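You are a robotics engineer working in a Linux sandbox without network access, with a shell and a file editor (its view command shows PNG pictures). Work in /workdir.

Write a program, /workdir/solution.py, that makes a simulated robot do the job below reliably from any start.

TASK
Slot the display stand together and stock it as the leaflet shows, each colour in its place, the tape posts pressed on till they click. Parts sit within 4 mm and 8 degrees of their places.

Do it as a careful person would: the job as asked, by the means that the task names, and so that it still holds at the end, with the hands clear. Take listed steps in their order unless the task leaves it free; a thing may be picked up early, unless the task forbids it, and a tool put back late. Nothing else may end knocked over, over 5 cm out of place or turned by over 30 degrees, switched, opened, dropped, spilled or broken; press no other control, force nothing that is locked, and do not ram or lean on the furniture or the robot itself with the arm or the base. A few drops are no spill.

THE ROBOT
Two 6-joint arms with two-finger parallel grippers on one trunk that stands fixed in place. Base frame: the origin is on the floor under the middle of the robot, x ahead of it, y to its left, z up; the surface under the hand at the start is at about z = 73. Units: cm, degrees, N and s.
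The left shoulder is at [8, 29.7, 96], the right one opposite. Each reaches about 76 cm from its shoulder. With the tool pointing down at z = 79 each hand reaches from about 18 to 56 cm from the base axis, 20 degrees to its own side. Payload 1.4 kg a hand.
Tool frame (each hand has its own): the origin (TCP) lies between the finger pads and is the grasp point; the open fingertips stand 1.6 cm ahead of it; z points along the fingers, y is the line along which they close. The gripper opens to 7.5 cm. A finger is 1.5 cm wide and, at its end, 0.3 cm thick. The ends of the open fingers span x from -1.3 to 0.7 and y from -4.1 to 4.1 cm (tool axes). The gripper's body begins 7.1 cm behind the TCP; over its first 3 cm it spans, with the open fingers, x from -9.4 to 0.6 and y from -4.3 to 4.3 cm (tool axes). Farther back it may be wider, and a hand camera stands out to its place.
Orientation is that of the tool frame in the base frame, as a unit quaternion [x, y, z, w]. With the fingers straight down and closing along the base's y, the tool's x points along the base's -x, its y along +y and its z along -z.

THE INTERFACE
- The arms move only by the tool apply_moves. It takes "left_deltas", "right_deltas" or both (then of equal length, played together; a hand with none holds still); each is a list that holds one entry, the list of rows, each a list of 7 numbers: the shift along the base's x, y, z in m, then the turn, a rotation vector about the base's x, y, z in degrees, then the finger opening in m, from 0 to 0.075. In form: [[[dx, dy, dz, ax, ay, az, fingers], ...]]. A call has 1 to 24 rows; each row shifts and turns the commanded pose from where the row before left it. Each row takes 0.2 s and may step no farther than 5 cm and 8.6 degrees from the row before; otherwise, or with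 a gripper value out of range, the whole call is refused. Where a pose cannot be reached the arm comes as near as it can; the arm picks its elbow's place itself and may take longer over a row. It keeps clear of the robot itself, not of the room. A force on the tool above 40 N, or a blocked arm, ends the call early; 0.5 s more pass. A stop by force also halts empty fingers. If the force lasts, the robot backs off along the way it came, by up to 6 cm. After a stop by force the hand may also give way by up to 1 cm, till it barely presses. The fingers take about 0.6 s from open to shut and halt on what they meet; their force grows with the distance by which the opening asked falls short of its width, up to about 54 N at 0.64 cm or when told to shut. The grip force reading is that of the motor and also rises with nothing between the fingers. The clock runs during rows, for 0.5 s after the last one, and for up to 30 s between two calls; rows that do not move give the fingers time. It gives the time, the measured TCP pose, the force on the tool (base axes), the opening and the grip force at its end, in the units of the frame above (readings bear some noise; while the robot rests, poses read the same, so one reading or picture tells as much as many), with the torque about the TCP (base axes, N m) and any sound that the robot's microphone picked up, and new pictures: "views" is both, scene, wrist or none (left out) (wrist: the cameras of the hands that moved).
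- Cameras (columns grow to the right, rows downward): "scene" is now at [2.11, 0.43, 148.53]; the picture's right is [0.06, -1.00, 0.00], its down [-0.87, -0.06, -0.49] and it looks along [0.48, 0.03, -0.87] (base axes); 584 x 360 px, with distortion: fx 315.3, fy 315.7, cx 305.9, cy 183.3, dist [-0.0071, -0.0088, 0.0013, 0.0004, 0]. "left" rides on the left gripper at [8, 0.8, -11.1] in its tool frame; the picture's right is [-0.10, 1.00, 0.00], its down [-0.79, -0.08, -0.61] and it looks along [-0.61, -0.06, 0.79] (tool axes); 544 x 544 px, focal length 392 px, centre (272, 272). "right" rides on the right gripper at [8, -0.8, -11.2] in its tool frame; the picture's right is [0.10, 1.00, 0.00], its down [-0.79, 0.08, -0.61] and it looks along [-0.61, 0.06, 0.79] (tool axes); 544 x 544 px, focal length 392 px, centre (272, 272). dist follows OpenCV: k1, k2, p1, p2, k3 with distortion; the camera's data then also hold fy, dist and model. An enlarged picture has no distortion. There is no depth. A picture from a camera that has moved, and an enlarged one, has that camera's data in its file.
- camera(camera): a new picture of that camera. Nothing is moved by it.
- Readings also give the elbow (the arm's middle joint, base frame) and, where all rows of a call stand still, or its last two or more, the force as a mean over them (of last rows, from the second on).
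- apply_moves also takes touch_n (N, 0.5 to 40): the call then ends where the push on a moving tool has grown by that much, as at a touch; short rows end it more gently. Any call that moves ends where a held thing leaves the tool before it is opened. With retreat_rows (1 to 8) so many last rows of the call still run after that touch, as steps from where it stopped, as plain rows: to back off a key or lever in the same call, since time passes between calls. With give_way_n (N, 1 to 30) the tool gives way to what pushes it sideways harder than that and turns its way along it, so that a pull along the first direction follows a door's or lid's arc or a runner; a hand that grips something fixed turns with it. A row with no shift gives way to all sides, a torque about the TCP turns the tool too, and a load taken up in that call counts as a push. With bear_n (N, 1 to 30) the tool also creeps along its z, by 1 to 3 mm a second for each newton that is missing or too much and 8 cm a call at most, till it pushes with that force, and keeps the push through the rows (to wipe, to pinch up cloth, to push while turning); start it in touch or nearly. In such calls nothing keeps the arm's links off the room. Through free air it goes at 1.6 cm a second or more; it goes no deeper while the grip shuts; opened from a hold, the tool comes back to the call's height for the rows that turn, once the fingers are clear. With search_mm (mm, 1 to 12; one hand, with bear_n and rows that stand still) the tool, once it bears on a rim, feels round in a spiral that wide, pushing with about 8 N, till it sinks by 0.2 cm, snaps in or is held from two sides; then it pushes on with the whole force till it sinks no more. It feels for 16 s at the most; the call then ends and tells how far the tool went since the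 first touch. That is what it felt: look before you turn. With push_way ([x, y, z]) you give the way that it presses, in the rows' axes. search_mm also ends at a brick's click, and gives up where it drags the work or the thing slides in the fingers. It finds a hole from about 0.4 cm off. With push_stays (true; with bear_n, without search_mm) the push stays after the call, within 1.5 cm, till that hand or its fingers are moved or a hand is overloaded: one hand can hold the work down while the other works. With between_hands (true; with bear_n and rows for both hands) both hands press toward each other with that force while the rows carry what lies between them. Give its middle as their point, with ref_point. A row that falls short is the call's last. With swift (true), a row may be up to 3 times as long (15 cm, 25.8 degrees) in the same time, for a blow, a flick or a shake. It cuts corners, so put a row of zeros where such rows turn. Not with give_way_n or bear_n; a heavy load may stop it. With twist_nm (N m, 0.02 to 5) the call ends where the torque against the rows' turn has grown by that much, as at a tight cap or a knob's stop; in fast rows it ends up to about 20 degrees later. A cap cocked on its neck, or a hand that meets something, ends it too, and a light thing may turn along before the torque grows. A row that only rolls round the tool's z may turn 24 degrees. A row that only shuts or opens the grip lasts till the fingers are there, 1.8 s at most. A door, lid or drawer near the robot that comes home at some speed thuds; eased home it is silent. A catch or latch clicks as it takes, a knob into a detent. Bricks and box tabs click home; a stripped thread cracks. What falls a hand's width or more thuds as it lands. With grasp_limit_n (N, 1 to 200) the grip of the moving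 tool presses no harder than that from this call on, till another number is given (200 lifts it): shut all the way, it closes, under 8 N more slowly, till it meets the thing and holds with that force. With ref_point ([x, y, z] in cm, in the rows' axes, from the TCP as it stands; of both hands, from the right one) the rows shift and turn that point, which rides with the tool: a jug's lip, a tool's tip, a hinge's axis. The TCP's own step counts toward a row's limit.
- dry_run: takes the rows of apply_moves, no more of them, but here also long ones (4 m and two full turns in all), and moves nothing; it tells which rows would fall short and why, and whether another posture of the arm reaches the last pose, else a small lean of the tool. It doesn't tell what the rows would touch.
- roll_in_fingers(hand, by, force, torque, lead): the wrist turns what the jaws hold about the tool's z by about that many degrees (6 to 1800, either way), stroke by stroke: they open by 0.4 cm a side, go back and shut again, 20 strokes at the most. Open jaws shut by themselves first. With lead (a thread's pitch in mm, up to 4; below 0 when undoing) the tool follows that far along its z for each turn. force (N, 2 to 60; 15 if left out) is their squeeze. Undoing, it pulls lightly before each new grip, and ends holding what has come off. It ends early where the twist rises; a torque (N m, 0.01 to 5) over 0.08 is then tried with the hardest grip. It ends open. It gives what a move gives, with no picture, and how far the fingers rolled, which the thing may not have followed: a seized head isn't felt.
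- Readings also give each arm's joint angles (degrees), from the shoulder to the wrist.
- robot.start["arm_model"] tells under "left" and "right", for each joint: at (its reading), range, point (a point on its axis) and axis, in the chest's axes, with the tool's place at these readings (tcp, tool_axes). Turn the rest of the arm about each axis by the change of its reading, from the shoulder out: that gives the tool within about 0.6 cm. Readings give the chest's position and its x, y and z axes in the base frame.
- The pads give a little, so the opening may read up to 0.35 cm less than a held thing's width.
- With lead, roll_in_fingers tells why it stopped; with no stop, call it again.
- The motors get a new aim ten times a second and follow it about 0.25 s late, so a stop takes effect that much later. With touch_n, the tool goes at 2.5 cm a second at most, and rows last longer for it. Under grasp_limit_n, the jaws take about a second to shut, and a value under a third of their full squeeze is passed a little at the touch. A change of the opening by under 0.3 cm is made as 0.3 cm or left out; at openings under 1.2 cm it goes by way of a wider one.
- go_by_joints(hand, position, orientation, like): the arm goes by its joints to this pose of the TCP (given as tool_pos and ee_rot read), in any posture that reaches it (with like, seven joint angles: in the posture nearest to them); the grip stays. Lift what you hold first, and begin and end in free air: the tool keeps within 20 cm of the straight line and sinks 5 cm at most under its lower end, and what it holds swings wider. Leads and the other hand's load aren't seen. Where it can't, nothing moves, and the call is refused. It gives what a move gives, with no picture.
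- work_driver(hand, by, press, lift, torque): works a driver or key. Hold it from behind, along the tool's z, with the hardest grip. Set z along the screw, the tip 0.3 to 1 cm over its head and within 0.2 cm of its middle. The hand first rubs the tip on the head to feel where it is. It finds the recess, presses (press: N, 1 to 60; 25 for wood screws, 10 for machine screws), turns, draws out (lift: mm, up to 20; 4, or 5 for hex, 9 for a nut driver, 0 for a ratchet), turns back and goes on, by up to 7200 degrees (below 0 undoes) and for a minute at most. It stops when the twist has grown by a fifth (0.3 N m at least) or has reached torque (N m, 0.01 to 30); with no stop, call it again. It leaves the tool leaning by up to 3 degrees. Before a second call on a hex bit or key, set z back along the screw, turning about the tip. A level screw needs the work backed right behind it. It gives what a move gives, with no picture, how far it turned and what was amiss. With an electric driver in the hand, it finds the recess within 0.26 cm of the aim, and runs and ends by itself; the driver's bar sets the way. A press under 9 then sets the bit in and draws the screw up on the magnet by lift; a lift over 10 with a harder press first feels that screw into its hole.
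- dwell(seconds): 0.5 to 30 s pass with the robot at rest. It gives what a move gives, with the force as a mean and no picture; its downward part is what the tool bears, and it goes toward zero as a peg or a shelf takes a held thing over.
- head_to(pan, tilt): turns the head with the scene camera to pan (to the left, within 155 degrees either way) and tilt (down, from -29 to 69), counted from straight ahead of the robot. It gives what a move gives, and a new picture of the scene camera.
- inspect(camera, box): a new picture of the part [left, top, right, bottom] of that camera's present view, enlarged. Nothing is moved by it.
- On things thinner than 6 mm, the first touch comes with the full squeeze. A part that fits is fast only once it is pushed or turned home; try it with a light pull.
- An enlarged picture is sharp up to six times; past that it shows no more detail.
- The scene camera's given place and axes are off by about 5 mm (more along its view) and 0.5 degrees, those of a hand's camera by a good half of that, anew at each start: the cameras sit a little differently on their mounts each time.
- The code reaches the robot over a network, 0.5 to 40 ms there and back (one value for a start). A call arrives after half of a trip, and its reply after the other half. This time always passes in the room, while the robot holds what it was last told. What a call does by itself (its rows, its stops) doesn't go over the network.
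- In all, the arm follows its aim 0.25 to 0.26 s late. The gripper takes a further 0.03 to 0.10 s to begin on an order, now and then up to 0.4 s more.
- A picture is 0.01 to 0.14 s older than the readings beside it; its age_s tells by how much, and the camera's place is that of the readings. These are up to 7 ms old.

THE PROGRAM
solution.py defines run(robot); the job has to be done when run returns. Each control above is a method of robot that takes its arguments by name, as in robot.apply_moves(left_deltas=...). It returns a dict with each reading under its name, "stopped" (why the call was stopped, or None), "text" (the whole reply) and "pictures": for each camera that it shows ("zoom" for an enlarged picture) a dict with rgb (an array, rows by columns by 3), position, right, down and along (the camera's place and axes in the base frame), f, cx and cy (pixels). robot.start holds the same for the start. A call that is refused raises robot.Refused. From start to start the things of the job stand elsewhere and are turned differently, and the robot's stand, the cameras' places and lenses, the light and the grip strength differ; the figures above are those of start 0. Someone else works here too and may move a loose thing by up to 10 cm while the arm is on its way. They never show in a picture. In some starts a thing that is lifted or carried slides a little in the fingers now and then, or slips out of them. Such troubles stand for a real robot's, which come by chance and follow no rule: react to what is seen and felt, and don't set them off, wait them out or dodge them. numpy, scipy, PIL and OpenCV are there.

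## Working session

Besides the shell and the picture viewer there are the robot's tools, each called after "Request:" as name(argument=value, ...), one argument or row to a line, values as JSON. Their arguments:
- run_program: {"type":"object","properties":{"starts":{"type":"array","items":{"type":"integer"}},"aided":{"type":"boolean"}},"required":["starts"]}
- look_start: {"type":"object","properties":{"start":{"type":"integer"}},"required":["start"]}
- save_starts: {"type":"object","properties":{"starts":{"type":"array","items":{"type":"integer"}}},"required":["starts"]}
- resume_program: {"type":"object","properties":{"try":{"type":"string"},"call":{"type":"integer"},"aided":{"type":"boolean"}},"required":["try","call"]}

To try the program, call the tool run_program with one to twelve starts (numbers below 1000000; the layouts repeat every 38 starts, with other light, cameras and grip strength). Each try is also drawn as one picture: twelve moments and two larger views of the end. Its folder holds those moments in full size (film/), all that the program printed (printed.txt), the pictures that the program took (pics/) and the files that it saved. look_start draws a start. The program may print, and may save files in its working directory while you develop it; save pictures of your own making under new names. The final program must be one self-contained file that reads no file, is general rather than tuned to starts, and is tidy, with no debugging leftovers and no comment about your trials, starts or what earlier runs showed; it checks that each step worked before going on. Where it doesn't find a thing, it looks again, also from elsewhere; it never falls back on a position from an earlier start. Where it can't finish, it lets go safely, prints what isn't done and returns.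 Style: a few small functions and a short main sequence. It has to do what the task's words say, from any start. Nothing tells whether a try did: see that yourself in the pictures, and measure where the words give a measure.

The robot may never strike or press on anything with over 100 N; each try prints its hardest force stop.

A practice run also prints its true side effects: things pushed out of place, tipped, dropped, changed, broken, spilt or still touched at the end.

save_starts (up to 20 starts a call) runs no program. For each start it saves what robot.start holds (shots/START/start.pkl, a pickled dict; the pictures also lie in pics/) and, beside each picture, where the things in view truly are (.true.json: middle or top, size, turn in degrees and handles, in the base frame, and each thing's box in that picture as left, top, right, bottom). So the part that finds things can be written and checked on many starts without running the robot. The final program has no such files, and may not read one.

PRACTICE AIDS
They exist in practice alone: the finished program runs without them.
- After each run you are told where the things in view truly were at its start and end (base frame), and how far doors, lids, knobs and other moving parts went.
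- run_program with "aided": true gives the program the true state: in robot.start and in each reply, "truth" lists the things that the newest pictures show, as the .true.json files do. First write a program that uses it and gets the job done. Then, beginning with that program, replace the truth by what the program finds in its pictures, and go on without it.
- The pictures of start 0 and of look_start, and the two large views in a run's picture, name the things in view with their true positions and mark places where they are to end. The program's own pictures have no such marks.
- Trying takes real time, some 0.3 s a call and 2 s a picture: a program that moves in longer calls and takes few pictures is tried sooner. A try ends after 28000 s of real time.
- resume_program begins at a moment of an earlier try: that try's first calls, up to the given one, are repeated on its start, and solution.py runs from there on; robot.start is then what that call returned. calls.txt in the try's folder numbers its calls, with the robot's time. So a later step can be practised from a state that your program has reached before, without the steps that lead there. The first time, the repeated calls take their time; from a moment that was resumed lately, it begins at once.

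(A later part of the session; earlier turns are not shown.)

```bash
cd /workdir && sed -n 900,1440p solution.py
```

```text
    x, z, radius = FINGER_BALLS.T
    hand = np.concatenate([np.c_[x, s * (w / 2 + radius), z, radius] for s in (-1, 1) for w in np.ravel(width)] + [BODY_BALLS])
    links = np.r_[np.linspace(joints[2], joints[3], 5), joints[4:5]]
    return np.r_[np.c_[apply(T, hand[:, :3]), hand[:, 3]], np.c_[links, np.full(len(links), 4.5)]]


def off_robot(balls):
    """The least gap between these balls and the robot's deck and shoulder columns, less a margin."""
    x, y, z = balls[:, 0], abs(balls[:, 1]), balls[:, 2]
    gaps = [np.linalg.norm(out.clip(0), axis=1) + out.max(1).clip(max=0) - balls[:, 3]
            for out in (np.c_[x - 17, y - 44, z - 85.7], np.c_[np.hypot(x - 6, y - 30) - 6.5, z - 112])]
    return np.min(gaps) - np.clip(0.7 * np.min(gaps), 0, 1.5)


class Room:
    """Distances to bodies, to balls and to the clutter, a list of (map of distances over GRID, height)."""

    def __init__(self, bodies, clutter, balls=()):
        solids = [(inv(T), np.array(box[0]), np.array(box[1]), False) for shape, T in bodies for box in shape.boxes]
        solids += [(inv(T), np.array([x - r, y - r, low]), np.array([x + r, y + r, high]), True)
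                   for shape, T in bodies for x, y, r, low, high in shape.rounds]
        into, low, high, self.round = map(np.array, zip(*solids))
        self.turn, self.shift, self.half = into[:, :3, :3], into[:, :3, 3] - (low + high) / 2, (high - low) / 2
        self.clutter, self.balls = clutter, balls

    def distances(self, points):
        if len(points) > 1000:
            return np.concatenate([self.distances(some) for some in np.array_split(points, len(points) // 500)])
        local = points @ self.turn.transpose(0, 2, 1) + self.shift[:, None]
        out = abs(local) - self.half[:, None]
        out[self.round, :, :2] = 0.707 * (np.linalg.norm(local[self.round, :, :2], axis=2) - self.half[self.round, :1])[..., None]
        nearest = (np.linalg.norm(out.clip(0), axis=2) + out.max(2).clip(max=0)).min(0)
        for distance, top in self.clutter:
            nearest = np.minimum(nearest, np.hypot(distance[cells(points)], (points[:, 2] - top).clip(0)))
        if len(self.balls):
            nearest = np.minimum(nearest, (cdist(points, self.balls[:, :3]) - self.balls[:, 3]).min(1))
        return nearest

    def clearance(self, side, q, width, carried=None):
        """The least gap between the room and the arm with the points (tool axes) that it carries."""
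        balls = arm_balls(side, q, width)
        free = min((balls[:, 2] - balls[:, 3])[balls[:, 3] > 0.5].min() - TABLE, off_robot(balls[:-6]))
        if carried is not None:
            balls = np.r_[balls, np.c_[apply(chain(side, q)[0], carried), np.zeros(len(carried))]]
        return min(free, (self.distances(balls[:, :3]) - balls[:, 3]).min())


def leg(side, a, b, step):
    """Joint angles on the way from a to b, about step (cm) apart."""
    count = int(max(np.linalg.norm(jacobian(side, (a + b) / 2)[:3] @ (b - a)), 0.4 * abs(b - a).max()) / step) + 1
    return np.linspace(a, b, count + 1)[1:]


def waypoints(side, start, goal):
    """Postures that a way may lead through: above both ends, drawn back from them, and scattered between them."""
    poses = []
    for T in (chain(side, start)[0], chain(side, goal)[0]):
        back = unit(np.r_[[6, 30 * side] - T[:2, 3], 0])
        poses += [shifted(T, up * Z + pull * back) for up, pull in itertools.product((1.5, 4, 8, 13), (0, 3, 7, 15))]
    for share, turned in RNG.uniform(-0.2, 1.2, (160, 2)).clip(0, 1):
        place, axes = (chain(side, start + part * (goal - start))[0] for part in (share, max(share, turned)))
        poses.append(pose(place[:3, 3] + RNG.triangular([-18, -15, 0], [-3, 0, 3], [8, 15, 25]), axes[:3, :3]))
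    return [q for q, spare in (joints_for(side, T) for T in poses) if spare > 3]


def route(arm, start, goal, room, front):
    """The corners of a short way, in joint angles, that keeps clear of the room; None if none was found.

    A load is rather carried low, and well behind the table's front.
    """
    carried = apply(arm.hold, arm.held.shape.rows[::3, 0]) if arm.held else None
    ends = [(chain(arm.side, q)[0][:3, 3], room.clearance(arm.side, q, arm.width, carried)) for q in (start, goal)]

    def shortfall(postures):
        worst = 0.0
        for q in postures:
            T = chain(arm.side, q)[0]
            wanted = min(3.0, *(free + 0.25 * np.linalg.norm(T[:3, 3] - p) for p, free in ends))
            low = 0 if carried is None else TABLE + 1 - apply(T, carried)[:, 2].min()
            if (worst := max(worst, low, wanted - room.clearance(arm.side, q, arm.width, carried))) > 2:
                return np.inf
        return worst

    nodes = np.array([start, goal] + [q for q in waypoints(arm.side, start, goal) if shortfall([q]) < 0.5])
    places = np.array([chain(arm.side, q)[0][:3, 3] for q in nodes])
    cost = 5 + np.maximum(np.linalg.norm(places[:, None] - places, axis=2), 0.4 * abs(nodes[:, None] - nodes).max(2))
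    if arm.held:
        exposed = (places[:, 2] - TABLE) / 24 + (front + 13 - places[:, 0]).clip(0) / 8
        cost *= exposed[:, None] + exposed
    known = np.full(cost.shape, -1.0)
    for count in itertools.count():
        costs, before = dijkstra(np.where((known < 0) & (count > 1500), np.inf, cost + 60 * known.clip(0)), False, 1, True)
        if costs[0] == np.inf:
            return None
        way = [0]
        while way[-1] != 1:
            way.append(before[way[-1]])
        if (known[way[:-1], way[1:]] >= 0).all():
            return list(nodes[way[1:]])
        for a, b in zip(way, way[1:]):
            if known[a, b] < 0:
                known[a, b] = known[b, a] = shortfall(RNG.permutation(leg(arm.side, nodes[a], nodes[b], 2.0)))


# ---------------------------------------------------------------- the bench: what stands where

class Bench:
    """All places are kept in the frame of the scene camera, which is levelled on the base and then stays still."""

    def __init__(self, robot):
        self.robot, self.kit = robot, make_kit()
        self.base, self.header = self.kit[0], self.kit[-1]
        self.rack = Part("rack", block_shape((105, 120, 112), 9, 7.5, 0, 3), 180)
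        self.left, self.right = self.arms = Arm(robot, 1), Arm(robot, -1)
        for arm in self.arms:
            arm.jump(arm.home())
        self.eye = self.gain = self.size = self.mat = self.front = self.back = None
        self.clutter = []

    def parts(self, *kinds):
        return [part for part in self.kit if part.kind in kinds]

    def placed(self):
        """All that stands somewhere."""
        return [part for part in self.kit + [self.rack] if part.T is not None and not self.holder(part)]

    def loose(self):
        """The small parts that lie on the table."""
        return [part for part in self.placed() if part.kind in SMALL and not part.seated]

    def bodies(self, without=()):
        return [part.body() for part in self.placed() if part not in without]

    def room(self, without=()):
        return Room(self.bodies(without), self.clutter)

    def other(self, arm):
        return self.right if arm is self.left else self.left

    def holder(self, part):
        return next((arm for arm in self.arms if arm.held is part), None)

    def room_for(self, arm):
        """The room with the other arm in it."""
        other = self.other(arm)
        return Room(self.bodies() + other.load(), self.clutter, arm_balls(other.side, other.q, other.width) + [0, 0, 0, 2.5])

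    def photograph(self, points, zoom):
        """Enlarged pictures of the scene camera that show all these points."""
        pixels, size, views = self.eye.pixels(np.array(points, float)).clip(0, self.size), self.size // zoom, []
        low = np.minimum(pixels.min(0), pixels.mean(0) - size / 2).clip(0, self.size - size)
        high = np.maximum(pixels.max(0), low + size)
        count = np.ceil((high - low - 8) / (size - 8) - 1e-6).astype(int)
        for left in np.linspace(low[0], high[0] - size[0], count[0]):
            for top in np.linspace(low[1], high[1] - size[1], count[1]):
                box = [int(left), int(top), int(left + size[0]), int(top + size[1])]
                views.append(View(self.robot.inspect(camera="scene", box=box)["pictures"]["zoom"], self.gain))
                views[-1].T = self.eye.T
        return views

    def glance(self, point):
        """One enlarged picture round a point, with the arms masked."""
        view = self.photograph([point], 4)[0]
        for ball in np.concatenate([arm_balls(arm.side, arm.q, arm.width) for arm in self.arms]):
            view.cover(ball[:3] + corners(-np.ones(3), np.ones(3)) * 0.8 * ball[3], 4)
        return view

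    def whole_table(self):
        return self.photograph([(x, y, z) for x, z in ((18, 73), (84, 73), (84, 94)) for y in (-58, 48)], 3)

    def level(self, views):
        seen = locate(views, [self.base.body()], self.base.T[:3, 3], doubt(0.7, 0.7))[0].motion() @ self.base.T
        self.base.T = level_pose(seen, TABLE)
        self.eye.T = self.base.T @ inv(seen) @ self.eye.T
        for view in views:
            view.T = self.eye.T

    def survey(self, tilt):
        """Turns the head to the table and finds the base, on which the camera is levelled."""
        picture = self.robot.head_to(pan=0, tilt=tilt)["pictures"]["scene"]
        self.gain = mat_gain(from_above([View(picture)], TABLE))
        self.eye, self.size = View(picture, self.gain), np.array(picture["rgb"].shape[1::-1])
        views = self.whole_table()
        self.base.T = find(views, self.base, [], bare_mat(views)[1])
        if self.base.T is not None:
            self.level(views)
            self.base.seated, self.mat, self.back = True, bare_mat(views)[1], self.base.T[0, 3] + 10
            self.front = GRID[..., 0][self.mat[:, len(GRID[0]) // 2] > 0].min()
            self.find_lost(views)
            posts = [post for post in self.parts("post") if post.T is not None]
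            for post, T in zip(posts, sorted((post.T for post in posts), key=lambda T: -T[1, 3])):
                post.T = T
            self.map_clutter(views)
        return self.base.seated

    def lost(self):
        return [part for part in self.kit if part.T is None]

    def find_lost(self, views):
        for part in self.parts("shelf", "header") + self.parts("side") + self.parts(*SMALL)[::-1]:
            if part.T is None:
                part.T, part.cleared = self.find_in_rack(views, part), False
            if part.T is None and part.kind != "side":
                part.T = find(views, part, self.placed(), self.mat)
            if part is self.header and part.T is not None and self.rack.T is None:
                self.rack.T = part.T @ pose((0.4, 5, -0.6))

    def find_in_rack(self, views, part):
        for y in (-5, 0, 5) if part.kind in UPRIGHT and self.rack.T is not None else ():
            T = self.rack.T @ pose((-0.4, y, 0.6))
            if all(np.linalg.norm(other.T[:3, 3] - T[:3, 3]) > 4 for other in self.placed() if other.kind in UPRIGHT):
                for along in (0.5, 2):
                    sigma = np.kron(np.eye(2), T[:3, :3]) @ doubt([along, 0.3, 0], [1, 0, 0.5])
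                    play, match = locate(views, [(part.shape, T)], T[:3, 3], sigma, self.bodies())
                    if match > 0.45:
                        return play.motion() @ T
        return None

    def map_clutter(self, views):
        """Maps what covers the mat without belonging to the kit: low things, and the leaflet at the back."""
        strange = cv2.erode(self.mat, np.ones((5, 5))) * (1 - bare_mat(views)[0])
        for part in self.placed():
            shade = [self.eye.on_level(pixel, TABLE)[:2] for pixel in
                     self.eye.pixels(apply(part.T, corners(part.low - 0.4, part.high + 0.4)))]
            cv2.fillConvexPoly(strange, cv2.convexHull(((shade - GRID[0, 0]) / CELL)[:, ::-1].astype(np.int32)), 0)
        strange = cv2.morphologyEx(strange, cv2.MORPH_OPEN, np.ones((5, 5)))
        self.clutter = [(CELL * cv2.distanceTransform(1 - covered, cv2.DIST_L2, 5), top)
                        for covered, top in ((strange, TABLE + 10.5), (strange * (GRID[..., 0] > self.back), TABLE + 32))]

    def travel(self, arm, *goals):
        """Takes the hand through free air to the first of these poses to which there is a way."""
        if not arm.synced:
            arm.jump(chain(arm.side, arm.q)[0])
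        arm.local = np.eye(4)
        start, room = joints_for(arm.side, arm.hand())[0], self.room_for(arm)
        for T in goals * 3:
            goal = arm.joints(T)
            if way := route(arm, start, joints_for(arm.side, T)[0], room, self.front):
                for corner in way[:-1]:
                    arm.follow(leg(arm.side, arm.q, arm.joints(chain(arm.side, corner)[0]), 2.5), learn=False)
                return arm.follow(leg(arm.side, arm.q, goal, 2.5))
        raise Trouble("no free way")

    def park(self, arm):
        if np.linalg.norm(arm.hand()[:3, 3] - arm.home()[:3, 3]) > 6:
            self.travel(arm, arm.home())
            arm.synced = False

    def calibrate(self, arm):
        """Lets the hand camera see its fingertips, and then the table from several places."""
        for azimuth, lean in ((20, 62), (0, 70), (-20, 66), (40, 50)):
            self.travel(arm, pose([36, (30 + azimuth / 4) * arm.side, 103], pointing(azimuth * arm.side, lean)))
            if arm.find_fingertips():
                break
        seen, middle = 0, self.base.T[:3, 3]
        for azimuth, back, lean in ((20, 20, 12), (45, 24, 20), (-5, 22, 18), (30, 28, 25), (10, 14, 10)):
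            spot = middle * [1, 1, 0] + [0, 6 * arm.side, 94] - rot(Z, -azimuth * arm.side) @ X * back
            T = pose(spot, pointing(-azimuth * arm.side, lean))
            if seen < 3 and joints_for(arm.side, T)[1] > 5 and self.room().clearance(arm.side, arm.joints(T), 7.5) > 3:
                self.travel(arm, T)
                if not seen:
                    arm.gain = 1.0
                    arm.gain = mat_gain(arm.view().rgb)
                seen += arm.sight([arm.view()], self.bodies())
        self.park(arm)
        return seen > 0


# ---------------------------------------------------------------- choosing grasps and places

GRIPS = {"base": [(-4.8, 10.92, 0.75), (-4.8, -10.92, 0.75)], "side": [(0.5, 0, 4.6), (0.5, 0, 5.9)], "shelf": [(0, 0, 0.05)],
         "header": [(0, 0, 3.6), (-3, 0, 3.6), (-6, 0, 3.6)], "post": [(0, 0, 0.6)], "roll": [(0, 0, 0.25)],
         "jar": [(0, 0, 1.6)], "stamp": [(0, 0, 0.95)]}
RELEASE = {"base": 0.4, "side": 3, "header": 3, "jar": 1.0, "roll": 0.8}  # how far the fingers open to let go, if not by 1.5


def grasp_at(low_tip, lean):
    """The tool's pose with the fingers' ends at this point, their lower corner at its height."""
    R = pointing(0, lean)
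    return pose(low_tip + 0.7 * np.sin(np.radians(lean)) * Z - R @ FINGER_END, R)


def turns(part):
    return [pose(R=rot(Z, angle)) for angle in range(0, 360, part.period or 15)]


def ease(arm, T, rise, width, room):
    """1 for a tool pose that is well in reach and clear of the room, below 0 for one that can't be had."""
    q, spare = joints_for(arm.side, T)
    spare = min(spare, joints_for(arm.side, shifted(T, rise * Z))[1]) - 3
    if spare < 0:
        return spare / 25
    return min(1, spare / 25, room.clearance(arm.side, q, width) / 0.9) + spare / 500


def trust(part, arm, grasp):
    """Less than 1 for a grasp that is like one with which the part wouldn't go in."""
    return 0.25 ** sum(name == arm.name and np.linalg.norm(gap(grasp, failed)[3:]) < 18 for name, failed in part.failed)


class Plan:
    """The best way for one of the arms to take a part from start and to put it at goal."""

    def __init__(self, arms, part, start, goal, room_start, room_goal):
        self.worth, rise = -np.inf, 5 if part.kind == "header" else 3.5
        widths = part.width + np.array([0, min(RELEASE.get(part.kind, 1.5), 1.5)])
        for arm, tip, lean in itertools.product(arms, GRIPS[part.kind], range(20 if part.kind == "side" else 10, 70, 5)):
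            grasp = grasp_at(tip, lean)
            eases = [ease(arm, goal @ turn @ grasp, rise, widths, room_goal) for turn in turns(part)]
            eases = [min(value, value * trust(part, arm, turn @ grasp)) for value, turn in zip(eases, turns(part))]
            if max(eases) > self.worth:
                first = [ease(arm, start @ turn @ grasp, rise, part.width + 1.5, room_start) for turn in turns(part)]
                worse, better = sorted([max(first), max(eases)])
                cost = lean / (120 if part.kind == "post" else 250) + abs(tip[0]) / 80
                worth = worse + (0.1 * better - min(cost, 0.7 * worse) - cost / 20) * (worse > 0)
                if worth > self.worth:
                    self.worth, self.arm, self.grasp = worth, arm, grasp
                    self.turn_start, self.turn_goal = turns(part)[np.argmax(first)], turns(part)[np.argmax(eases)]

    def balls(self, T):
        """The arm as it holds the part at T."""
        return arm_balls(self.arm.side, joints_for(self.arm.side, T @ self.grasp)[0], 4)


def plan_now(bench, part):
    room = bench.room([part])
    return Plan(bench.arms, part, part.T, bench.base.T @ part.seat, room, room)


def plan_ahead(bench, part, start, site):
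    """The plan for the part once its turn has come, with the base at site."""
    number = bench.kit.index(part)
    bodies = [(other.shape, site @ other.seat) for other in bench.kit[:number]]
    bodies += [other.body() for other in bench.kit[number + 1:] + [bench.rack]
               if other.T is not None and (part.kind in SMALL or other.kind not in SMALL)]
    room = Room(bodies, bench.clutter)
    return Plan(bench.arms, part, start, site @ part.seat, room, room)


def base_track(start, end, corner):
    """Poses of the base on its way, straight or first toward the robot and then sideways."""
    stops = [start] + [shifted(start, X * (end[0, 3] - start[0, 3]))] * corner + [end]
    return [twist(gap(A, B) * share, A[:3, 3]) @ A for A, B in zip(stops, stops[1:])
            for share in np.linspace(0, 1, int(np.linalg.norm(gap(A, B))) + 2)[1:]]


def site_worth(bench, site, least=-np.inf):
    """How well the arms can fit the big parts with the base at site; the count stops once it is under least."""
    worth = 0.4
    for part in (bench.header, bench.kit[5], bench.kit[1], bench.kit[2]):
        if worth > least:
            worth = min(worth, plan_ahead(bench, part, part.T, site).worth)
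    return worth


def choose_track(bench):
    """Where to draw the base so that the arms can fit all the big parts, with little to clear away."""
    start, rim = bench.base.T, bench.base.shape.rows[:, 0] * [1, 1, 0] + 0.5 * Z
    room, small = bench.room([bench.base] + bench.parts(*SMALL)), np.array([part.T[:3, 3] for part in bench.loose()])
    wanted = min(1.8, room.distances(apply(start, rim)).min() - 0.3)
    options = [(0.0, [start])]
    for x, y, yaw, corner in itertools.product(np.arange(36, 50, 1.5), range(-12, 13, 2), (-5, 0, 5, 10), (0, 1)):
        track = base_track(start, pose((x, y, TABLE), rot(Z, yaw)), corner)
        overhang = bench.front - apply(track[-1], rim)[:, 0].min()
        if overhang < 3.5 and room.distances(np.concatenate([apply(T, rim[::3]) for T in track[::-2]])).min() > wanted:
            crossed = np.any([(abs(apply(inv(T), small)[:, :2]) < [13.3, 15.3]).all(1) for T in track[::-2]], 0).sum()
            cramped = 0.05 * max(overhang, 0) + 0.02 * max(41 - x, 0)
            options.append((0.08 + 0.02 * crossed + cramped + abs(yaw) / 300 + 0.01 * corner, track))
    best, chosen = -np.inf, None
    for cost, track in sorted(options, key=lambda option: option[0]):
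        worth = site_worth(bench, track[-1], best + cost) - cost
        if worth > best and (len(track) == 1 or plan_ahead(bench, bench.base, start, track[-1]).worth > 0.03):
            best, chosen = worth, track
    return chosen


class Lane:
    """The room on the table that is needed to draw the base to its site, and that is wanted for fitting the big parts."""

    def __init__(self, bench, track):
        self.site, bodies, balls = track[-1], [(bench.base.shape, T) for T in track[::-2]], [np.zeros((0, 4))]
        if len(track) > 1:
            plan = plan_ahead(bench, bench.base, track[0], self.site)
            balls += [plan.balls(T @ plan.turn_start) for T in track[::-2]]
        self.needed = Room(bodies, [], np.concatenate(balls))
        for part in bench.parts("side", "shelf"):
            if not part.seated and part.T is not None:
                plan = plan_ahead(bench, part, part.T, self.site)
                balls += [plan.balls(part.T @ plan.turn_start), plan.balls(self.site @ part.seat @ plan.turn_goal)]
        self.wanted = Room(bodies, [], np.concatenate(balls))


def elbow_room(part, room, spots=None):
    """The gap that the part has round it where it lies, or would have at each of the spots."""
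    if spots is None:
        return elbow_room(part, room, part.T[None, :3, 3])[0]
    return np.minimum(room.distances(spots + 0.5 * Z), room.distances(spots + part.high[2] * Z)) - part.high[0]


def plan_aside(bench, part, lane, place):
    """A plan (or None) that brings a small part away from place to a spot from which it can be fitted later, and that spot."""
    room = bench.room([part])
    inside = CELL * cv2.distanceTransform(bench.mat, cv2.DIST_L2, 5) > part.high[0] + 1.3
    inside &= (np.linalg.norm(abs(GRID) - [6, 30], axis=2) < 62) & (abs(GRID[..., 1]) < 52)
    inside &= np.linalg.norm(GRID - place[:2], axis=2) > (2 if np.allclose(place, part.T[:3, 3]) else 8)
    spots = np.insert(GRID[::2, ::2][inside[::2, ::2]], 2, TABLE, axis=1)
    free, off_needed, off_wanted = (elbow_room(part, around, spots) for around in (room, lane.needed, lane.wanted))
    away = spots - lane.site[:3, 3]
    cost = 30 * (2.4 - np.minimum(free, off_wanted - 0.5)).clip(0) - abs(away[:, 1]).clip(0, 38) + 3 * (away[:, 0] - 2).clip(0)
    cost = np.where((free > 1.2) & (off_needed > 1.5), cost + 0.7 * np.linalg.norm(spots - part.T[:3, 3], axis=1), np.inf)
    best, most = (0, None, None), Plan(bench.arms, part, part.T, part.T, room, room).worth
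    for _ in range(40):
        if best[0] >= min(0.25, 0.8 * most) or cost.min() == np.inf:
            break
        spot = pose(spots[cost.argmin()], lane.site[:3, :3])
        cost[np.linalg.norm(spots - spot[:3, 3], axis=1) < 3] = np.inf
        worth = plan_ahead(bench, part, spot, lane.site).worth
        if worth > best[0]:
            plan = Plan(bench.arms, part, part.T, spot, room, room)
            best = max(best, (min(worth, plan.worth), plan, spot), key=lambda option: option[0])
    return best[1:]


def next_to_clear(bench, lane):
    """The small part that is easiest to get at of those in the lane or, after them, of those that would be hard to fit later."""
    found = [part for part in bench.loose() if elbow_room(part, lane.needed) < (0.6 if part.cleared else 1.6)]
    found = found or [part for part in bench.loose() if not part.cleared and (
        elbow_room(part, lane.wanted) < 1.6 or plan_ahead(bench, part, part.T, lane.site).worth < 0.15)]
    return max(found, key=lambda part: elbow_room(part, bench.room([part])), default=None)


# ---------------------------------------------------------------- taking and letting go

def outline(part, T):
    return apply(T, corners(part.low, part.high))


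def inner_points(part):
    return np.stack(np.meshgrid(*np.linspace(0.7 * part.low, 0.7 * part.high, 9).T), -1).reshape(-1, 3)


def drawn_back(part, T):
    """From a grasp at T, the pose in which the fingers are clear of the part."""
    if part.kind == "side":
        return shifted(T @ pose((0, 0, -8)), 1.5 * Z)
    return shifted(T, (part.high[2] - GRIPS[part.kind][0][2] + 1.6) * Z)


def look_at(bench, arm, part):
    """Makes sure, with the hand camera, that a loose part is where it is thought to be."""
    views = [arm.view()]
    slack = 1 if arm.sight(views, bench.bodies()) else 2.5
    sigma = doubt(np.array([0.3, 0.3, 0.06]) * slack, [0, 0, (3 if part.kind in SMALL else 1) * bool(part.period)])
    play, match = locate(views, [part.body()], part.middle(), sigma, bench.bodies([part]))
    if match < 0.45:
        raise Trouble(f"the {part.name} isn't where it was")
    part.T = play.motion() @ part.T


def pick(bench, part, plan, spot=None):
    """Takes a part up. While it is held, its T is the place where it would be put down: spot, or where it lay."""
    arm, width = plan.arm, part.width
    bench.park(bench.other(arm))
    arm.opening = width + 1.5
    bench.travel(arm, drawn_back(part, part.T @ plan.turn_start @ plan.grasp))
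    look_at(bench, arm, part)
    grasp = part.T @ plan.turn_start @ plan.grasp
    arm.reach(drawn_back(part, grasp))
    arm.reach(grasp)
    arm.grip(0)
    if abs(arm.width - width + 0.1) > 0.35:
        raise Trouble(f"missed the {part.name}")
    arm.held, arm.meant = part, inv(plan.turn_goal @ plan.grasp)
    arm.hold = arm.clamped(inv(arm.hand()) @ grasp @ arm.meant)
    part.T = part.T @ plan.turn_start @ inv(plan.turn_goal) if spot is None else spot
    arm.go(shifted(arm.hand(), 5 * Z), 0.5)


def let_go(bench, arm):
    part = arm.held
    part.T = arm.hand() @ arm.hold
    with contextlib.suppress(Trouble):
        arm.push(arm.hand(), rows=3)
    arm.held = None
    arm.grip(part.width + RELEASE.get(part.kind, 1.5))
    clear = drawn_back(part, arm.hand())
    arm.go(clear, 0.5, learn=False)
    if (short := gap(arm.hand(), clear)[2]) > 0.4:
        arm.go(shifted(clear, min(short, 1.5) * Z), 0.5, learn=False)


def spots_near(bench, part, room):
    """Places on the mat for a part, the freest and nearest first, each with the gap round it."""
    place, options = level_pose(part.T, TABLE), []
    turned = place[:3, :3], rot(Z, 180 * round(yaw_of(place) / 180))
    filled = np.r_[inner_points(part), part.shape.rows[:, 0]][::3]
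    for dx, dy, R in itertools.product(range(-24, 25, 2), range(-24, 25, 2), turned):
        T = pose(place[:3, 3] + [dx, dy, 0], R)
        if bench.mat[cells(points := apply(T, filled))].all():
            free = min(room.distances(points).min(), 1.5)
            options.append((np.hypot(dx, dy) / 30 - free, T, free))
    return [option[1:] for option in sorted(options, key=lambda option: option[0])]


def free_place(bench, arm):
    """The place for the held part or, if that has been taken, a near one."""
    part, room = arm.held, bench.room()
    place = part.T if part.kind in UPRIGHT else level_pose(part.T, TABLE)
    if part.kind in UPRIGHT or room.distances(apply(place, np.r_[inner_points(part), part.shape.rows[:, 0]])).min() > 0.2:
        return place
    spots = (T for T, _ in spots_near(bench, part, room) if ease(arm, T @ inv(arm.hold), 3.5, part.width + 1.5, room) > 0.1)
    return next(spots, place)


def shows_mat(bench, arm, view, points):
    """Whether the hand camera shows the bare mat at these points, as far as it sees them."""
    pixels = view.pixels(points[None])
    strange = (likeness(view.sample(view.smooth, pixels), MAT, 1.2) < 0.5)[0] & (view.sample(view.free, pixels) > 0)[0]
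    for shape, T in bench.bodies() + arm.load() + [(DECK, np.eye(4))]:
        strange &= ~shape.hides(apply(inv(T), view.T[:3, 3]), apply(inv(T), points))
    return strange.mean() < 0.15


def set_down(bench, arm):
    """Puts the held part at its place on the table, after another look round if something seems to lie there."""
    part = arm.held
    for sure in (part.kind in UPRIGHT, True):
        spot = free_place(bench, arm)
        T = spot @ inv(arm.hold)
        bench.travel(arm, shifted(T, 4.5 * Z))
        view = arm.view()
        arm.sight([view], bench.bodies())
        if sure or shows_mat(bench, arm, view, apply(spot, inner_points(part) * [1, 1, 0])):
            break
        look_round(bench)
    arm.reach(shifted(T, (3 if part.kind in UPRIGHT else 1) * Z), 0.3)
    arm.push(shifted(T, -0.2 * Z), [(spot[:3, 3], -1.5 * Z)])
    let_go(bench, arm)
    part.T = level_pose(part.T, spot[2, 3])
```

```bash
cd /workdir && sed -n 1440,1993p solution.py
```

```text
def square_up(bench, arm):
    """Stands a plate that has swung in the fingers on the rack by its low corner, and rolls it back level."""
    part, R = arm.held, arm.held.T[:3, :3] @ arm.meant[:3, :3].T
    holds = [twist(np.r_[0, 0, 0, -share * arm.swing() * Y], FINGER_END) @ arm.hold for share in np.linspace(0, 1, 12)]
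    corner = min((end * X for end in (-7, 7)), key=lambda corner: (R @ apply(arm.hold, corner))[2])
    corner = corner * (1.6 if part is bench.header else 1)
    rest = apply(bench.rack.T, (0.6 * corner[0], -2.5, 2.6))
    poses = [pose(rest - R @ apply(hold, corner), R) for hold in holds]
    bench.travel(arm, shifted(poses[0], 3 * Z))
    arm.follow(np.array([arm.joints(T) for T in poses]), learn=False)
    arm.hold = holds[-1]
    arm.go(shifted(arm.hand(), 4 * Z), 0.5, learn=False)


def set_aside(bench, part, lane):
    """Moves a small part to a free spot or, if it can't be got at, a neighbour of it."""
    if part in bench.loose() and not any(arm.held for arm in bench.arms):
        apart = {other: np.linalg.norm(other.T[:3, 3] - part.T[:3, 3]) for other in bench.loose()}
        for other in sorted((other for other in apart if apart[other] < 7), key=apart.get):
            plan, spot = plan_aside(bench, other, lane, part.T[:3, 3])
            if plan:
                pick(bench, other, plan, spot)
                break
        else:
            if part.cleared:
                raise Trouble(f"no free spot for the {part.name}")
            part.cleared = True
    for arm in bench.arms:
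        if arm.held:
            arm.held.cleared = True
            set_down(bench, arm)


def shift_shelf(bench, part):
    """Lays a shelf where it is easier to take to its seat, if there is such a spot."""
    room = bench.room([part])
    for spot, free in spots_near(bench, part, room):
        if free > 0.8 and plan_ahead(bench, part, spot, bench.base.T).worth > 0.3:
            if (plan := Plan(bench.arms, part, part.T, spot, room, room)).worth > 0.08:
                pick(bench, part, plan, spot)
                set_down(bench, plan.arm)
                return True
    return False


def pinch_base(bench, plan):
    """Sets one finger into a slot and pinches the strip beside it."""
    arm, base, outward = plan.arm, bench.base, np.sign(plan.grasp[1, 3]) * Y
    for attempt in range(5):
        arm.opening = 3.2
        bench.travel(arm, shifted(base.T @ plan.grasp, 3.5 * Z))
        look_at(bench, arm, base)
        T = base.T @ shifted(plan.grasp, outward * (arm.width / 2 - 1.22 + 0.04 * attempt * RNG.normal()))
        rim, tip = shifted(T, 1.05 * Z), FINGER_END - outward * arm.width / 2
        arm.poise(rim, tip, base.T[:3, :2] / [0.2, 0.04])
        arm.dip(rim, tip, 0.9)
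        arm.push(T, [(apply(T, tip), -1.5 * Z)])
        arm.grip(0)
        if abs(arm.width - base.width + 0.1) < 0.3:
            return
        arm.go(shifted(arm.hand(), 2.5 * Z), 0.5, learn=False)
    raise Trouble("can't get hold of the base")


def draw_base(bench, track):
    base, plan = bench.base, plan_ahead(bench, bench.base, track[0], track[-1])
    arm = plan.arm
    pinch_base(bench, plan)
    hold = inv(arm.hand()) @ base.T
    try:
        for first in range(0, len(track), 6):
            arm.follow(np.array([arm.joints(T @ inv(hold)) for T in track[first:first + 6]]), learn=False)
        goal = track[-1] @ inv(hold)
        for _ in range(3):
            goal = twist(0.9 * gap(arm.hand(), track[-1] @ inv(hold)) * [1, 1, 0, 0, 0, 1], goal[:3, 3]) @ goal
            arm.go(goal, learn=False)
        arm.push(arm.hand())
    finally:
        base.T = level_pose(arm.hand() @ hold, TABLE)
        arm.grip(base.width + RELEASE["base"])
        arm.go(shifted(arm.hand(), 3.5 * Z), 0.5, learn=False)


# ---------------------------------------------------------------- fitting a part in its place

def watch(bench, watcher, target, facing):
    """Takes the free hand to where its camera sees the target well, as nearly as may be along the azimuth facing."""
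    room, options = bench.room_for(watcher), []
    for azimuth, slope, distance in itertools.product(range(-90, 91, 10), (42, 52, 62, 70), (23, 27, 31, 36, 42, 48, 56)):
        R = pointing(azimuth, slope - 17)
        eye = target - distance * pointing(azimuth, slope)[:, 2]
        T = pose(eye - R @ watcher.mount[:3, 3], R)
        q, spare = joints_for(watcher.side, T)
        if spare > 6 and not DECK.hides(eye, target[None] - [2, 0, 2])[0] and room.clearance(watcher.side, q, 7.5) > 3.5:
            options.append((abs(azimuth - facing) / 25 + abs(slope - 52) / 20 + distance / 8, T))
    bench.travel(watcher, *[T for _, T in sorted(options, key=lambda option: option[0])[:12]])


def mates(bench, part):
    """The points at which a part joins the stand, each with the part that takes it."""
    right, left, white, pink, yellow = bench.kit[1:6]
    if part.kind == "side":
        return [(-6.8 * X, bench.base), (6.8 * X, bench.base)]
    if part.kind in ("shelf", "header"):
        return [(apply(inv(part.seat), side.seat[:3, 3]) * X, side) for side in (right, left)]
    if part.kind == "roll":
        return [(0 * X, bench.parts("post")[bench.parts("roll").index(part)])]
    return [(0 * X, {"post": yellow, "jar": pink, "stamp": white}[part.kind])]


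def stand_in_play(bench, scale=1):
    """The stand's parts as bodies for a fit, each with the plays that its joints leave it."""
    bodies, axes = {}, np.kron(np.eye(2), bench.base.T[:3, :3])
    for part in bench.parts("base", "side", "shelf", "post"):
        if part.seated:
            T, plays = bench.base.T @ part.seat, []
            if part.kind == "side":
                plays = [Play(apply(T, 0.6 * Z), axes @ doubt([0.06, 0.03, 0.07 * scale], [2, 0.5 * scale, 0.15]), part.T @ inv(T))]
            if part.kind == "shelf":
                sigma = doubt([0.05 + 0.008 * scale * part.seat[2, 3], 0.04 * part.seat[2, 3], 0.07 * scale], [0.3, 0.5 * scale, 0.3])
                plays = [Play(T[:3, 3], axes @ sigma, part.T @ inv(T))]
            if part.kind == "post":
                plays = bodies[bench.kit[5]][2]
            bodies[part] = (part.shape, T, plays)
    return bodies


# for each kind: the heights over its seat at which it meets the stand, the tilt that lets its first point lead, how far
# behind its seat it is best set down, and how closely the first point has to be aimed along and across the base
JOINTS = {"side": ((1.26,), 2.5, 0, (0.1, 0.02)), "shelf": ((1.0,), 1.2, -0.12, (0.07, 0.02)),
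          "header": ((3.8, 2.0), 0.8, 0.05, (0.07, 0.03)), "post": ((1.0,), 0, 0, (0.03, 0.03)),
          "roll": ((2.8,), 0, 0, (0.03, 0.03)), "jar": ((0.6,), 0, 0, (0.04, 0.04)), "stamp": ((0.6,), 0, 0, (0.035, 0.035))}


class Joining:
    """Works the held part into its seat, by what the two hand cameras show."""

    def __init__(self, bench, arm):
        self.bench, self.arm, self.part, self.cameras = bench, arm, arm.held, (bench.other(arm), arm)
        self.points, self.hosts = zip(*mates(bench, self.part)[::-arm.side if self.part.kind != "side" else 1])
        self.rims, self.tilt, self.behind, self.within = JOINTS[self.part.kind]
        self.axes = bench.base.T[:3, :3]

    def targets(self):
        return np.array([apply(host.T @ inv(host.seat) @ self.part.seat, p) for p, host in zip(self.points, self.hosts)])

    def places(self):
        return apply(self.arm.hand() @ self.arm.hold, self.points)

    def hand_for(self, over):
        """The hand's pose with the first point that far over the rim; a shelf keeps off the steps behind it."""
        T, targets = self.bench.base.T @ self.part.seat, self.targets()
        T = shifted(T, targets[0] - apply(T, self.points[0]))
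        shift = self.axes @ [self.behind - 0.35 * over * (self.part.kind == "shelf"), 0, self.rims[0] + over]
        return twist(np.r_[shift, self.tilt * unit(np.cross(targets[-1] - targets[0], Z))], targets[0]) @ T @ inv(self.arm.hold)

    def pictures(self):
        """Views of the watching hand, of the holding hand and, for a big part, of the scene camera."""
        small, views = self.part.kind in SMALL, []
        for camera in self.cameras:
            views.append(camera.view(self.targets() + corners([-4] * 3, [4] * 3) if small else None))
            self.arm.mask(views[-1])
        return views if small else views + [self.bench.glance(apply(self.arm.hand() @ self.arm.hold, self.part.high * Z / 2))]

    def lay_on(self, views, scale, turned):
        """Fits the stand, the hands and the held part to the views. Gives the match and a function that adopts the fit."""
        arm, bench, stand = self.arm, self.bench, stand_in_play(self.bench, scale)
        read = [camera.hand() @ inv(camera.local) for camera in self.cameras]
        hands = [Play(T[:3, 3], camera.doubt(0.2 * scale), camera.hand() @ inv(T)) for camera, T in zip(self.cameras, read)]
        lying = read[1] @ twist(np.r_[0, 0, 0, turned * Y], FINGER_END) @ arm.clamped(arm.hold)
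        loose = max(0, arm.opening - self.part.width)
        slide, tip = 0.15 * scale ** 1.5 + 1.5 * loose, 0.8 + 5 * loose
        sigma = doubt([slide, 0.05 + loose / 2, slide], [tip, 1.5 * scale, tip])
        hold = Play(read[1][:3, 3], np.kron(np.eye(2), read[1][:3, :3]) @ sigma)
        slid = Play(bench.base.T[:3, 3], resting_doubt(bench.base, 0.15 * scale, 0.4 * scale))
        joints = [plays[0] for host, (_, _, plays) in stand.items() if host.kind in ("side", "shelf")]
        eyes = [(T @ camera.mount, [hand]) for T, camera, hand in zip(read, self.cameras, hands)] + [(bench.eye.T, [slid])]
        fit = Fit([(view, *eye) for view, eye in zip(views, eyes)], [(self.part.shape, lying, [hold, hands[1]]), *stand.values()],
                  [hands[0], slid, *joints, hands[1], hold], [other.body() for other in bench.placed() if other not in stand])

        def adopt():
            for camera, T, hand in zip(self.cameras, read, hands):
                camera.local = inv(T) @ hand.motion() @ T
            for host, (_, T, plays) in stand.items():
                host.T = moved(T, plays)
            arm.hold = inv(read[1]) @ hold.motion() @ lying
        return min(fit.match(0) + (0.25 if self.part.kind in SMALL else 0.1), fit.match(*range(1, len(stand) + 1))), adopt

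    def gauge(self):
        """Measures how far each point is from its seat; the search widens if the part has slid in the fingers."""
        views, best = self.pictures(), (0.55, None)
        swings = sorted(range(-77, 78, 11) if self.part.kind in UPRIGHT else range(-22, 23, 11), key=abs)
        for scale, turned in [(1, 0)] + [(3, swing) for swing in swings]:
            match, adopt = self.lay_on(views, scale, turned)
            best = (match + 0.05, adopt) if match > best[0] else best
            if best[0] > 0.75:
                break
        if not best[1]:
            raise Trouble(f"can't see the {self.part.name} over the stand")
        best[1]()
        return self.places() - self.targets()

    def aim(self, offset, tries=16):
        """Poises the first point just over the rim of its seat, shifted by offset."""
        self.arm.poise(shifted(self.hand_for(0), offset), apply(self.arm.hold, self.points[0]), self.axes[:, :2] / self.within, tries)

    def dip(self):
        """Dips past one rim after the other, as long as nothing holds the part up."""
        for rim in self.rims:
            self.arm.dip(self.hand_for(rim - self.rims[0]), apply(self.arm.hold, self.points[0]), 0.5 + 0.3 * (rim > self.rims[-1]))
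            if (self.places() - self.targets())[:, 2].max() > rim - 0.25:
                break

    def bear_down(self, errors, sideways):
        """Presses on the points that are still high, and sways them with that force, more toward their seats than away."""
        places, heights = self.places(), errors[:, 2]
        rims = np.array([max([rim for rim in self.rims if rim < height + 0.15], default=0) for height in heights])
        free = (rims > 0) & (heights > rims + 0.12)
        levels = np.where(rims < rims.max(), rims.max() - 0.5, np.where(free, rims - 0.4, heights))
        levels = levels if rims.any() else heights - (1.3 * heights).clip(0, 1.3)
        goals = self.targets() if rims.any() else apply(self.bench.base.T @ self.part.seat, self.points)
        goals = goals + np.outer(levels.clip(levels.max() - 0.8), Z) + np.outer(free, self.behind * self.axes[:, 0])
        turn = np.degrees(np.cross(unit(places[-1] - places[0]), unit(goals[-1] - goals[0])))
        led = [rims.argmax()] if rims.any() else slice(None)
        T = twist(np.r_[(goals - places)[led].mean(0), turn], places[led].mean(0)) @ self.arm.hand()
        high = heights > heights.max() - 0.25
        toward = (errors[high].mean(0) * [-5, -5, 0]).clip(-0.5, 0.5)
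        ways = [self.axes @ [0.8 * np.sin(a * 2 / 3), np.sin(a), 0] + toward for a in np.radians(np.arange(0, 1080, 45))]
        sway = [[(point, way * sideways / high.sum()) for point in places[high]] for way in ways if sideways]
        press = 1.0 if not sideways and free.all() else 2.5
        press = press if high.all() else min(press, 1.5 if self.part.kind == "side" else 1.0)
        self.arm.push(T, [(point, -press * Z / high.sum()) for point in places[high]], sway=sway)

    def press_till_click(self):
        for _ in range(3):
            with contextlib.suppress(Trouble):
                for force in range(7, 35, 3):
                    if not self.arm.clicked:
                        self.arm.push(self.arm.hand(), [(self.places()[0], -force * Z)])
        return self.arm.clicked

    def nudge_in(self, errors):
        """Loosens the grip and nudges the header to and fro, till its own weight takes it down the uprights' slots."""
        arm, along, seat, way = self.arm, self.axes[:, 0], self.bench.base.T @ self.part.seat, 1
        middle = shifted(seat, self.targets().mean(0) - apply(seat, self.points).mean(0) + self.rims[-1] * Z) @ inv(arm.hold)
        arm.grip(self.part.width + 0.4)
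        for count in range(12):
            high = errors[:, 2].argmax()
            off = (apply(arm.hand() @ arm.hold, self.points[high] + 1.8 * Z) - self.targets()[high]) @ along
            way = -np.sign(off) if abs(off) > 0.12 else -way
            arm.go(shifted(middle, way * min(0.5 + 0.08 * count, 0.95) * along), 0.1, learn=False)
            arm.go(middle, 0.1, learn=False)
            arm.hold = inv(arm.hand()) @ shifted(seat, errors[:, 2].mean() / 2 * Z)
            errors = self.gauge()
            if errors[:, 2].max() < 0.25:
                break
            if count > 4 and errors[:, 2].min() > self.rims[-1] - 0.3:
                arm.grip(0)
                return False
        return True

    def work_in(self):
        """Bears down for as long as the part sinks, and sways it where it sticks."""
        errors, sideways = self.gauge(), 0.0
        if self.part.kind == "header":
            return errors[:, 2].max() < self.rims[-1] + 0.8 and self.nudge_in(errors)
        while sideways < 2.7 and np.linalg.norm(errors[:, :2], axis=1).min() < 0.45 + 2 * abs(self.behind):
            self.bear_down(errors, sideways)
            before, errors = errors, self.gauge()
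            if self.part.kind in SMALL and errors[0, 2] > self.rims[0] + 0.3:
                raise Trouble("the hand rests on something")
            if self.part.kind == "post" and errors[0, 2] < self.rims[0] - 0.2:
                return self.press_till_click()
            if errors[:, 2].max() < (0.3 if sideways else 0.18) and abs(errors[:, :2]).max() < 0.3:
                return True
            sideways = 0.0 if errors[:, 2].max() < before[:, 2].max() - 0.15 else max(1.4, sideways + 0.6)
        return False


def fit_in(bench, arm):
    part, joining, watcher = arm.held, Joining(bench, arm), bench.other(arm)
    bench.travel(arm, joining.hand_for(2))
    facing = -(70 if part.kind == "side" else 60 if part.kind in SMALL else 15) * watcher.side + 20 * part.tries * RNG.normal()
    part.tries += 1
    watch(bench, watcher, joining.targets().mean(0) + joining.rims[0] * Z, facing)
    joining.gauge()
    if part.kind in UPRIGHT and abs(arm.swing()) > 16:
        bench.park(watcher)
        square_up(bench, arm)
        raise Trouble(f"the {part.name} has swung in the fingers")
    arm.clicked = False
    for attempt in range(8):
        offset = RNG.normal(size=3) * [1, 1, 0] * 0.02 * attempt
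        arm.go(joining.hand_for(1), 0.4, learn=False)
        joining.aim(offset, 2)
        joining.gauge()
        joining.aim(offset)
        joining.dip()
        if joining.work_in():
            return
    raise Trouble(f"the {part.name} won't go in")


PRESS_POINTS = {"side": [(TABS[0], 0, STEPS[0] + 1), (TABS[2], 0, STEPS[2] + 1)], "shelf": [(-9.5, 1.8, 1), (9.5, 1.8, 1)],
                "header": [(-8, 0, 5.6), (8, 0, 5.6)]}


def proud(bench, part):
    """How far a fitted part stands over its seat at its higher end, and the place to press there."""
    points = PRESS_POINTS.get(part.kind, [0 * Z])
    places = apply(part.T, points)
    over = (places - apply(bench.base.T @ part.seat, points))[:, 2] * (part.kind in PRESS_POINTS)
    return over.max(), places[over.argmax()]


def press_home(bench, part):
    """Presses with the closed fingers on the end of a part that stands proud."""
    (over, place), room = proud(bench, part), bench.room()
    part.presses += 1
    options = [(ease(arm, T, 2, 0, room) - lean / 250, arm, T)
               for arm, azimuth, lean in itertools.product(bench.arms, range(-90, 91, 15), (10, 25, 40, 55))
               for T in [pose(place, rot(Z, azimuth)) @ grasp_at(1.5 * Z, lean)]]
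    _, arm, T = max(options, key=lambda option: option[0])
    arm.grip(0)
    bench.travel(arm, T)
    arm.sight([arm.view()], bench.bodies())
    arm.reach(shifted(T, -Z))
    arm.push(shifted(T, -(1.5 + over) * Z), [(place, -4 * Z)], rows=8)
    arm.go(shifted(T, Z), 0.5, learn=False)
    arm.grip(3)


# ---------------------------------------------------------------- looking round between the steps

def refit_stand(bench, views):
    """Follows the stand, which may have slid, with all that it carries."""
    best = 0.45, None
    for shift, turn in ((0.7, 3), (0.7, 3), (2, 6), (4, 10)):
        stand = stand_in_play(bench)
        whole = Play(bench.base.T[:3, 3], resting_doubt(bench.base, shift, turn))
        joints = [plays[0] for part, (_, _, plays) in stand.items() if part.kind in ("side", "shelf")]
        fit = Fit([(view, view.T, []) for view in views], [(shape, T, plays + [whole]) for shape, T, plays in stand.values()],
                  [whole, *joints], bench.bodies(stand))
        if fit.match() > best[0]:
            best = fit.match(), {part: moved(T, plays + [whole]) for part, (_, T, plays) in stand.items()}
        if best[0] > 0.7:
            break
        for part in stand:
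            part.T = bench.base.T @ part.seat
    for part in best[1] or ():
        part.T = best[1][part]
    for part in bench.parts(*STOCK, "header"):
        if part.seated:
            part.T = bench.base.T @ part.seat
    return bool(best[1])


def refit_loose(bench, views, part, known=True):
    """Follows a part; its T becomes None if it doesn't show, unless it is known to lie where it can't be seen."""
    sigma = doubt([0.3, 0.3, 0], [1, 0, 1]) if part.kind in UPRIGHT else resting_doubt(part, 0.4, 4)
    sigma = doubt([0.08, 0.2, 0.3], [1, 0.5, 0.3]) if part is bench.header and part.seated else sigma
    if not known or sum(len(visible_edges(view, [part.body()], bench.bodies([part]))) for view in views) >= 15:
        play, match = locate(views, [part.body()], part.T[:3, 3], sigma, bench.bodies([part]))
        shift = np.linalg.norm(gap(part.T, play.motion() @ part.T)[:3])
        part.T = play.motion() @ part.T if match > 0.5 + 0.15 * min(shift, 1) else None


def seat_of(bench, part):
    host = mates(bench, part)[0][1]
    return host.T @ inv(host.seat) @ part.seat


def confirm(bench, watcher, part):
    """Looks with the watching hand whether a small part still sits square in its place now that the fingers are gone."""
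    seat = part.T = seat_of(bench, part)
    views = [watcher.view(seat[:3, 3] + corners([-4] * 3, [4] * 3))]
    sigma = doubt([0.2, 0.2, 0.1], [4, 4, 3 * bool(part.period)])
    play, match = locate(views, [part.body()], part.middle(), sigma, bench.bodies([part]))
    if match > 0.5 and abs(play.doubt @ play.state * np.repeat([1 / 0.5, 1 / 7], 3)).max() > 1:
        part.T, part.seated = play.motion() @ seat, False


def check_stock(bench, views):
    """Sees whether all that was put on the stand still sits in its place, and whether a lost part has dropped into its own."""
    for part in bench.parts(*STOCK, "header"):
        known = part.seated
        if known or part.T is None and mates(bench, part)[0][1].seated:
            seat = part.T = seat_of(bench, part)
            part.seated = True
            refit_loose(bench, views, part, known)
            part.seated = part.T is not None and np.linalg.norm(gap(seat, part.T)[:2]) < 0.45


def look_round(bench):
    """Parks the hands, looks whether everything is where it is thought to be, and finds again what isn't."""
    for arm in bench.arms:
        bench.park(arm)
    views = bench.photograph(np.concatenate([outline(part, part.T) for part in bench.placed()]), 3)
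    if not refit_stand(bench, views):
        raise Trouble("can't make out the stand")
    for part in bench.placed():
        if not part.seated and part is not bench.rack:
            refit_loose(bench, views, part)
    check_stock(bench, views)
    if bench.lost():
        views = bench.whole_table()
        bench.find_lost(views)
        bench.map_clutter(views)


def search(bench):
    """Looks for lost parts from elsewhere, with the hand cameras."""
    for arm, y, x in itertools.product(bench.arms, (10, 32), (40, 58)):
        if bench.lost() and not arm.held:
            with contextlib.suppress(Trouble):
                bench.park(bench.other(arm))
                watch(bench, arm, np.array([x, y * arm.side, TABLE]), 0)
                views = [arm.view()]
                arm.sight(views, bench.bodies())
                bench.find_lost(views)
    for arm in bench.arms:
        bench.park(arm)
    bench.map_clutter(bench.whole_table())


# ---------------------------------------------------------------- the job

def back_off(bench):
    """After trouble: notes what has slipped out, and lifts the hands clear of the work."""
    for arm in bench.arms:
        if arm.held and (arm.opening > 0 or arm.width < 0.5 * arm.held.width):
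            arm.held.T, arm.held = None, None
        with contextlib.suppress(Trouble):
            if not arm.held and arm.opening == 0:
                arm.grip(min(7.5, arm.width + 1))
            if bench.room().clearance(arm.side, arm.q, arm.width) < 4:
                arm.go(shifted(arm.hand(), 4 * Z), 0.5, learn=False)


def persist(bench, step, *args, tries=5):
    """Does a step and looks round; after trouble it backs off, looks round and begins the step again."""
    for count in range(tries):
        try:
            step(bench, *args)
            break
        except Trouble:
            back_off(bench)
            if count == tries - 1:
                raise
        finally:
            look_round(bench)


def make_room(bench):
    """Draws the base into reach, after clearing its way."""
    for enough in (0.2, 0.05, 0.0, -0.1):
        if bench.lost():
            search(bench)
        if any(part.kind not in SMALL for part in bench.lost()):
            raise Trouble("can't find the whole kit")
        track = [bench.base.T] if site_worth(bench, bench.base.T) > enough else choose_track(bench)
        lane = Lane(bench, track)
        for _ in range(20):
            if not (part := next_to_clear(bench, lane)):
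                break
            persist(bench, set_aside, part, lane)
        if len(track) == 1:
            return
        with contextlib.suppress(Trouble):
            persist(bench, draw_base, track, tries=1)


def make_way(bench, part):
    """Sets aside a part that is hard to take to its seat from where it lies, or first a small one that is in its way."""
    lane = Lane(bench, [bench.base.T])
    gaps = {other: elbow_room(other, lane.wanted) for other in bench.loose()}
    small = part if part.kind in SMALL else min((other for other in gaps if gaps[other] < 1), key=gaps.get, default=None)
    if small:
        set_aside(bench, small, lane)
    return bool(small) or part.kind == "shelf" and shift_shelf(bench, part)


def mount(bench, part):
    """Takes a part and fits it; a grasp with which that has failed twice is given up for a new one."""
    if part.T is None:
        search(bench)
    part.sought = part.T is None
    if part.seated or part.sought:
        return
    for arm in bench.arms:
        if arm.held is part and part.tries % 2 == 0 and part.kind not in UPRIGHT:
            part.failed.append((arm.name, inv(arm.meant)))
            set_down(bench, arm)
        elif arm.held and arm.held is not part:
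            set_down(bench, arm)
    if not bench.holder(part):
        plan, part.picks = plan_now(bench, part), part.picks + 1
        if (plan.worth < 0.15 and part.picks < 4 or part.picks == 5) and make_way(bench, part):
            return
        pick(bench, part, plan)
    arm = bench.holder(part)
    fit_in(bench, arm)
    part.seated = True
    if part.kind in STOCK:
        let_go(bench, arm)
        bench.park(arm)
        confirm(bench, bench.other(arm), part)
    else:
        with contextlib.suppress(Trouble):
            bench.park(bench.other(arm))
        let_go(bench, arm)


def get_ready(bench):
    if not any(bench.survey(tilt) for tilt in (56, 52, 60)):
        raise Trouble("can't find the base")
    for arm in bench.arms:
        bench.calibrate(arm)
    look_round(bench)


def is_due(bench, part):
    if part.seated:
        return part.presses < 3 and proud(bench, part)[0] > 0.3
    return (part.T is not None or not part.sought) and all(host.seated for _, host in mates(bench, part))


def assemble(bench):
    for _ in range(len(bench.kit) + 12):
        if part := next((part for part in bench.kit if is_due(bench, part)), None):
            persist(bench, press_home if part.seated else mount, part)


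def withdraw(bench):
    """Puts back what a hand still holds, and takes both hands out of the way."""
    for arm in bench.arms:
        with contextlib.suppress(Trouble):
            if arm.held:
                set_down(bench, arm)
            bench.park(arm)


def run(robot):
    bench = Bench(robot)
    try:
        get_ready(bench)
        make_room(bench)
        assemble(bench)
    except Trouble as trouble:
        print("Stopped:", trouble)
        withdraw(bench)
    left = [part.name for part in bench.kit if not part.seated]
    print("Not done: " + ", ".join(left) if left else "The stand is assembled and stocked.")
```

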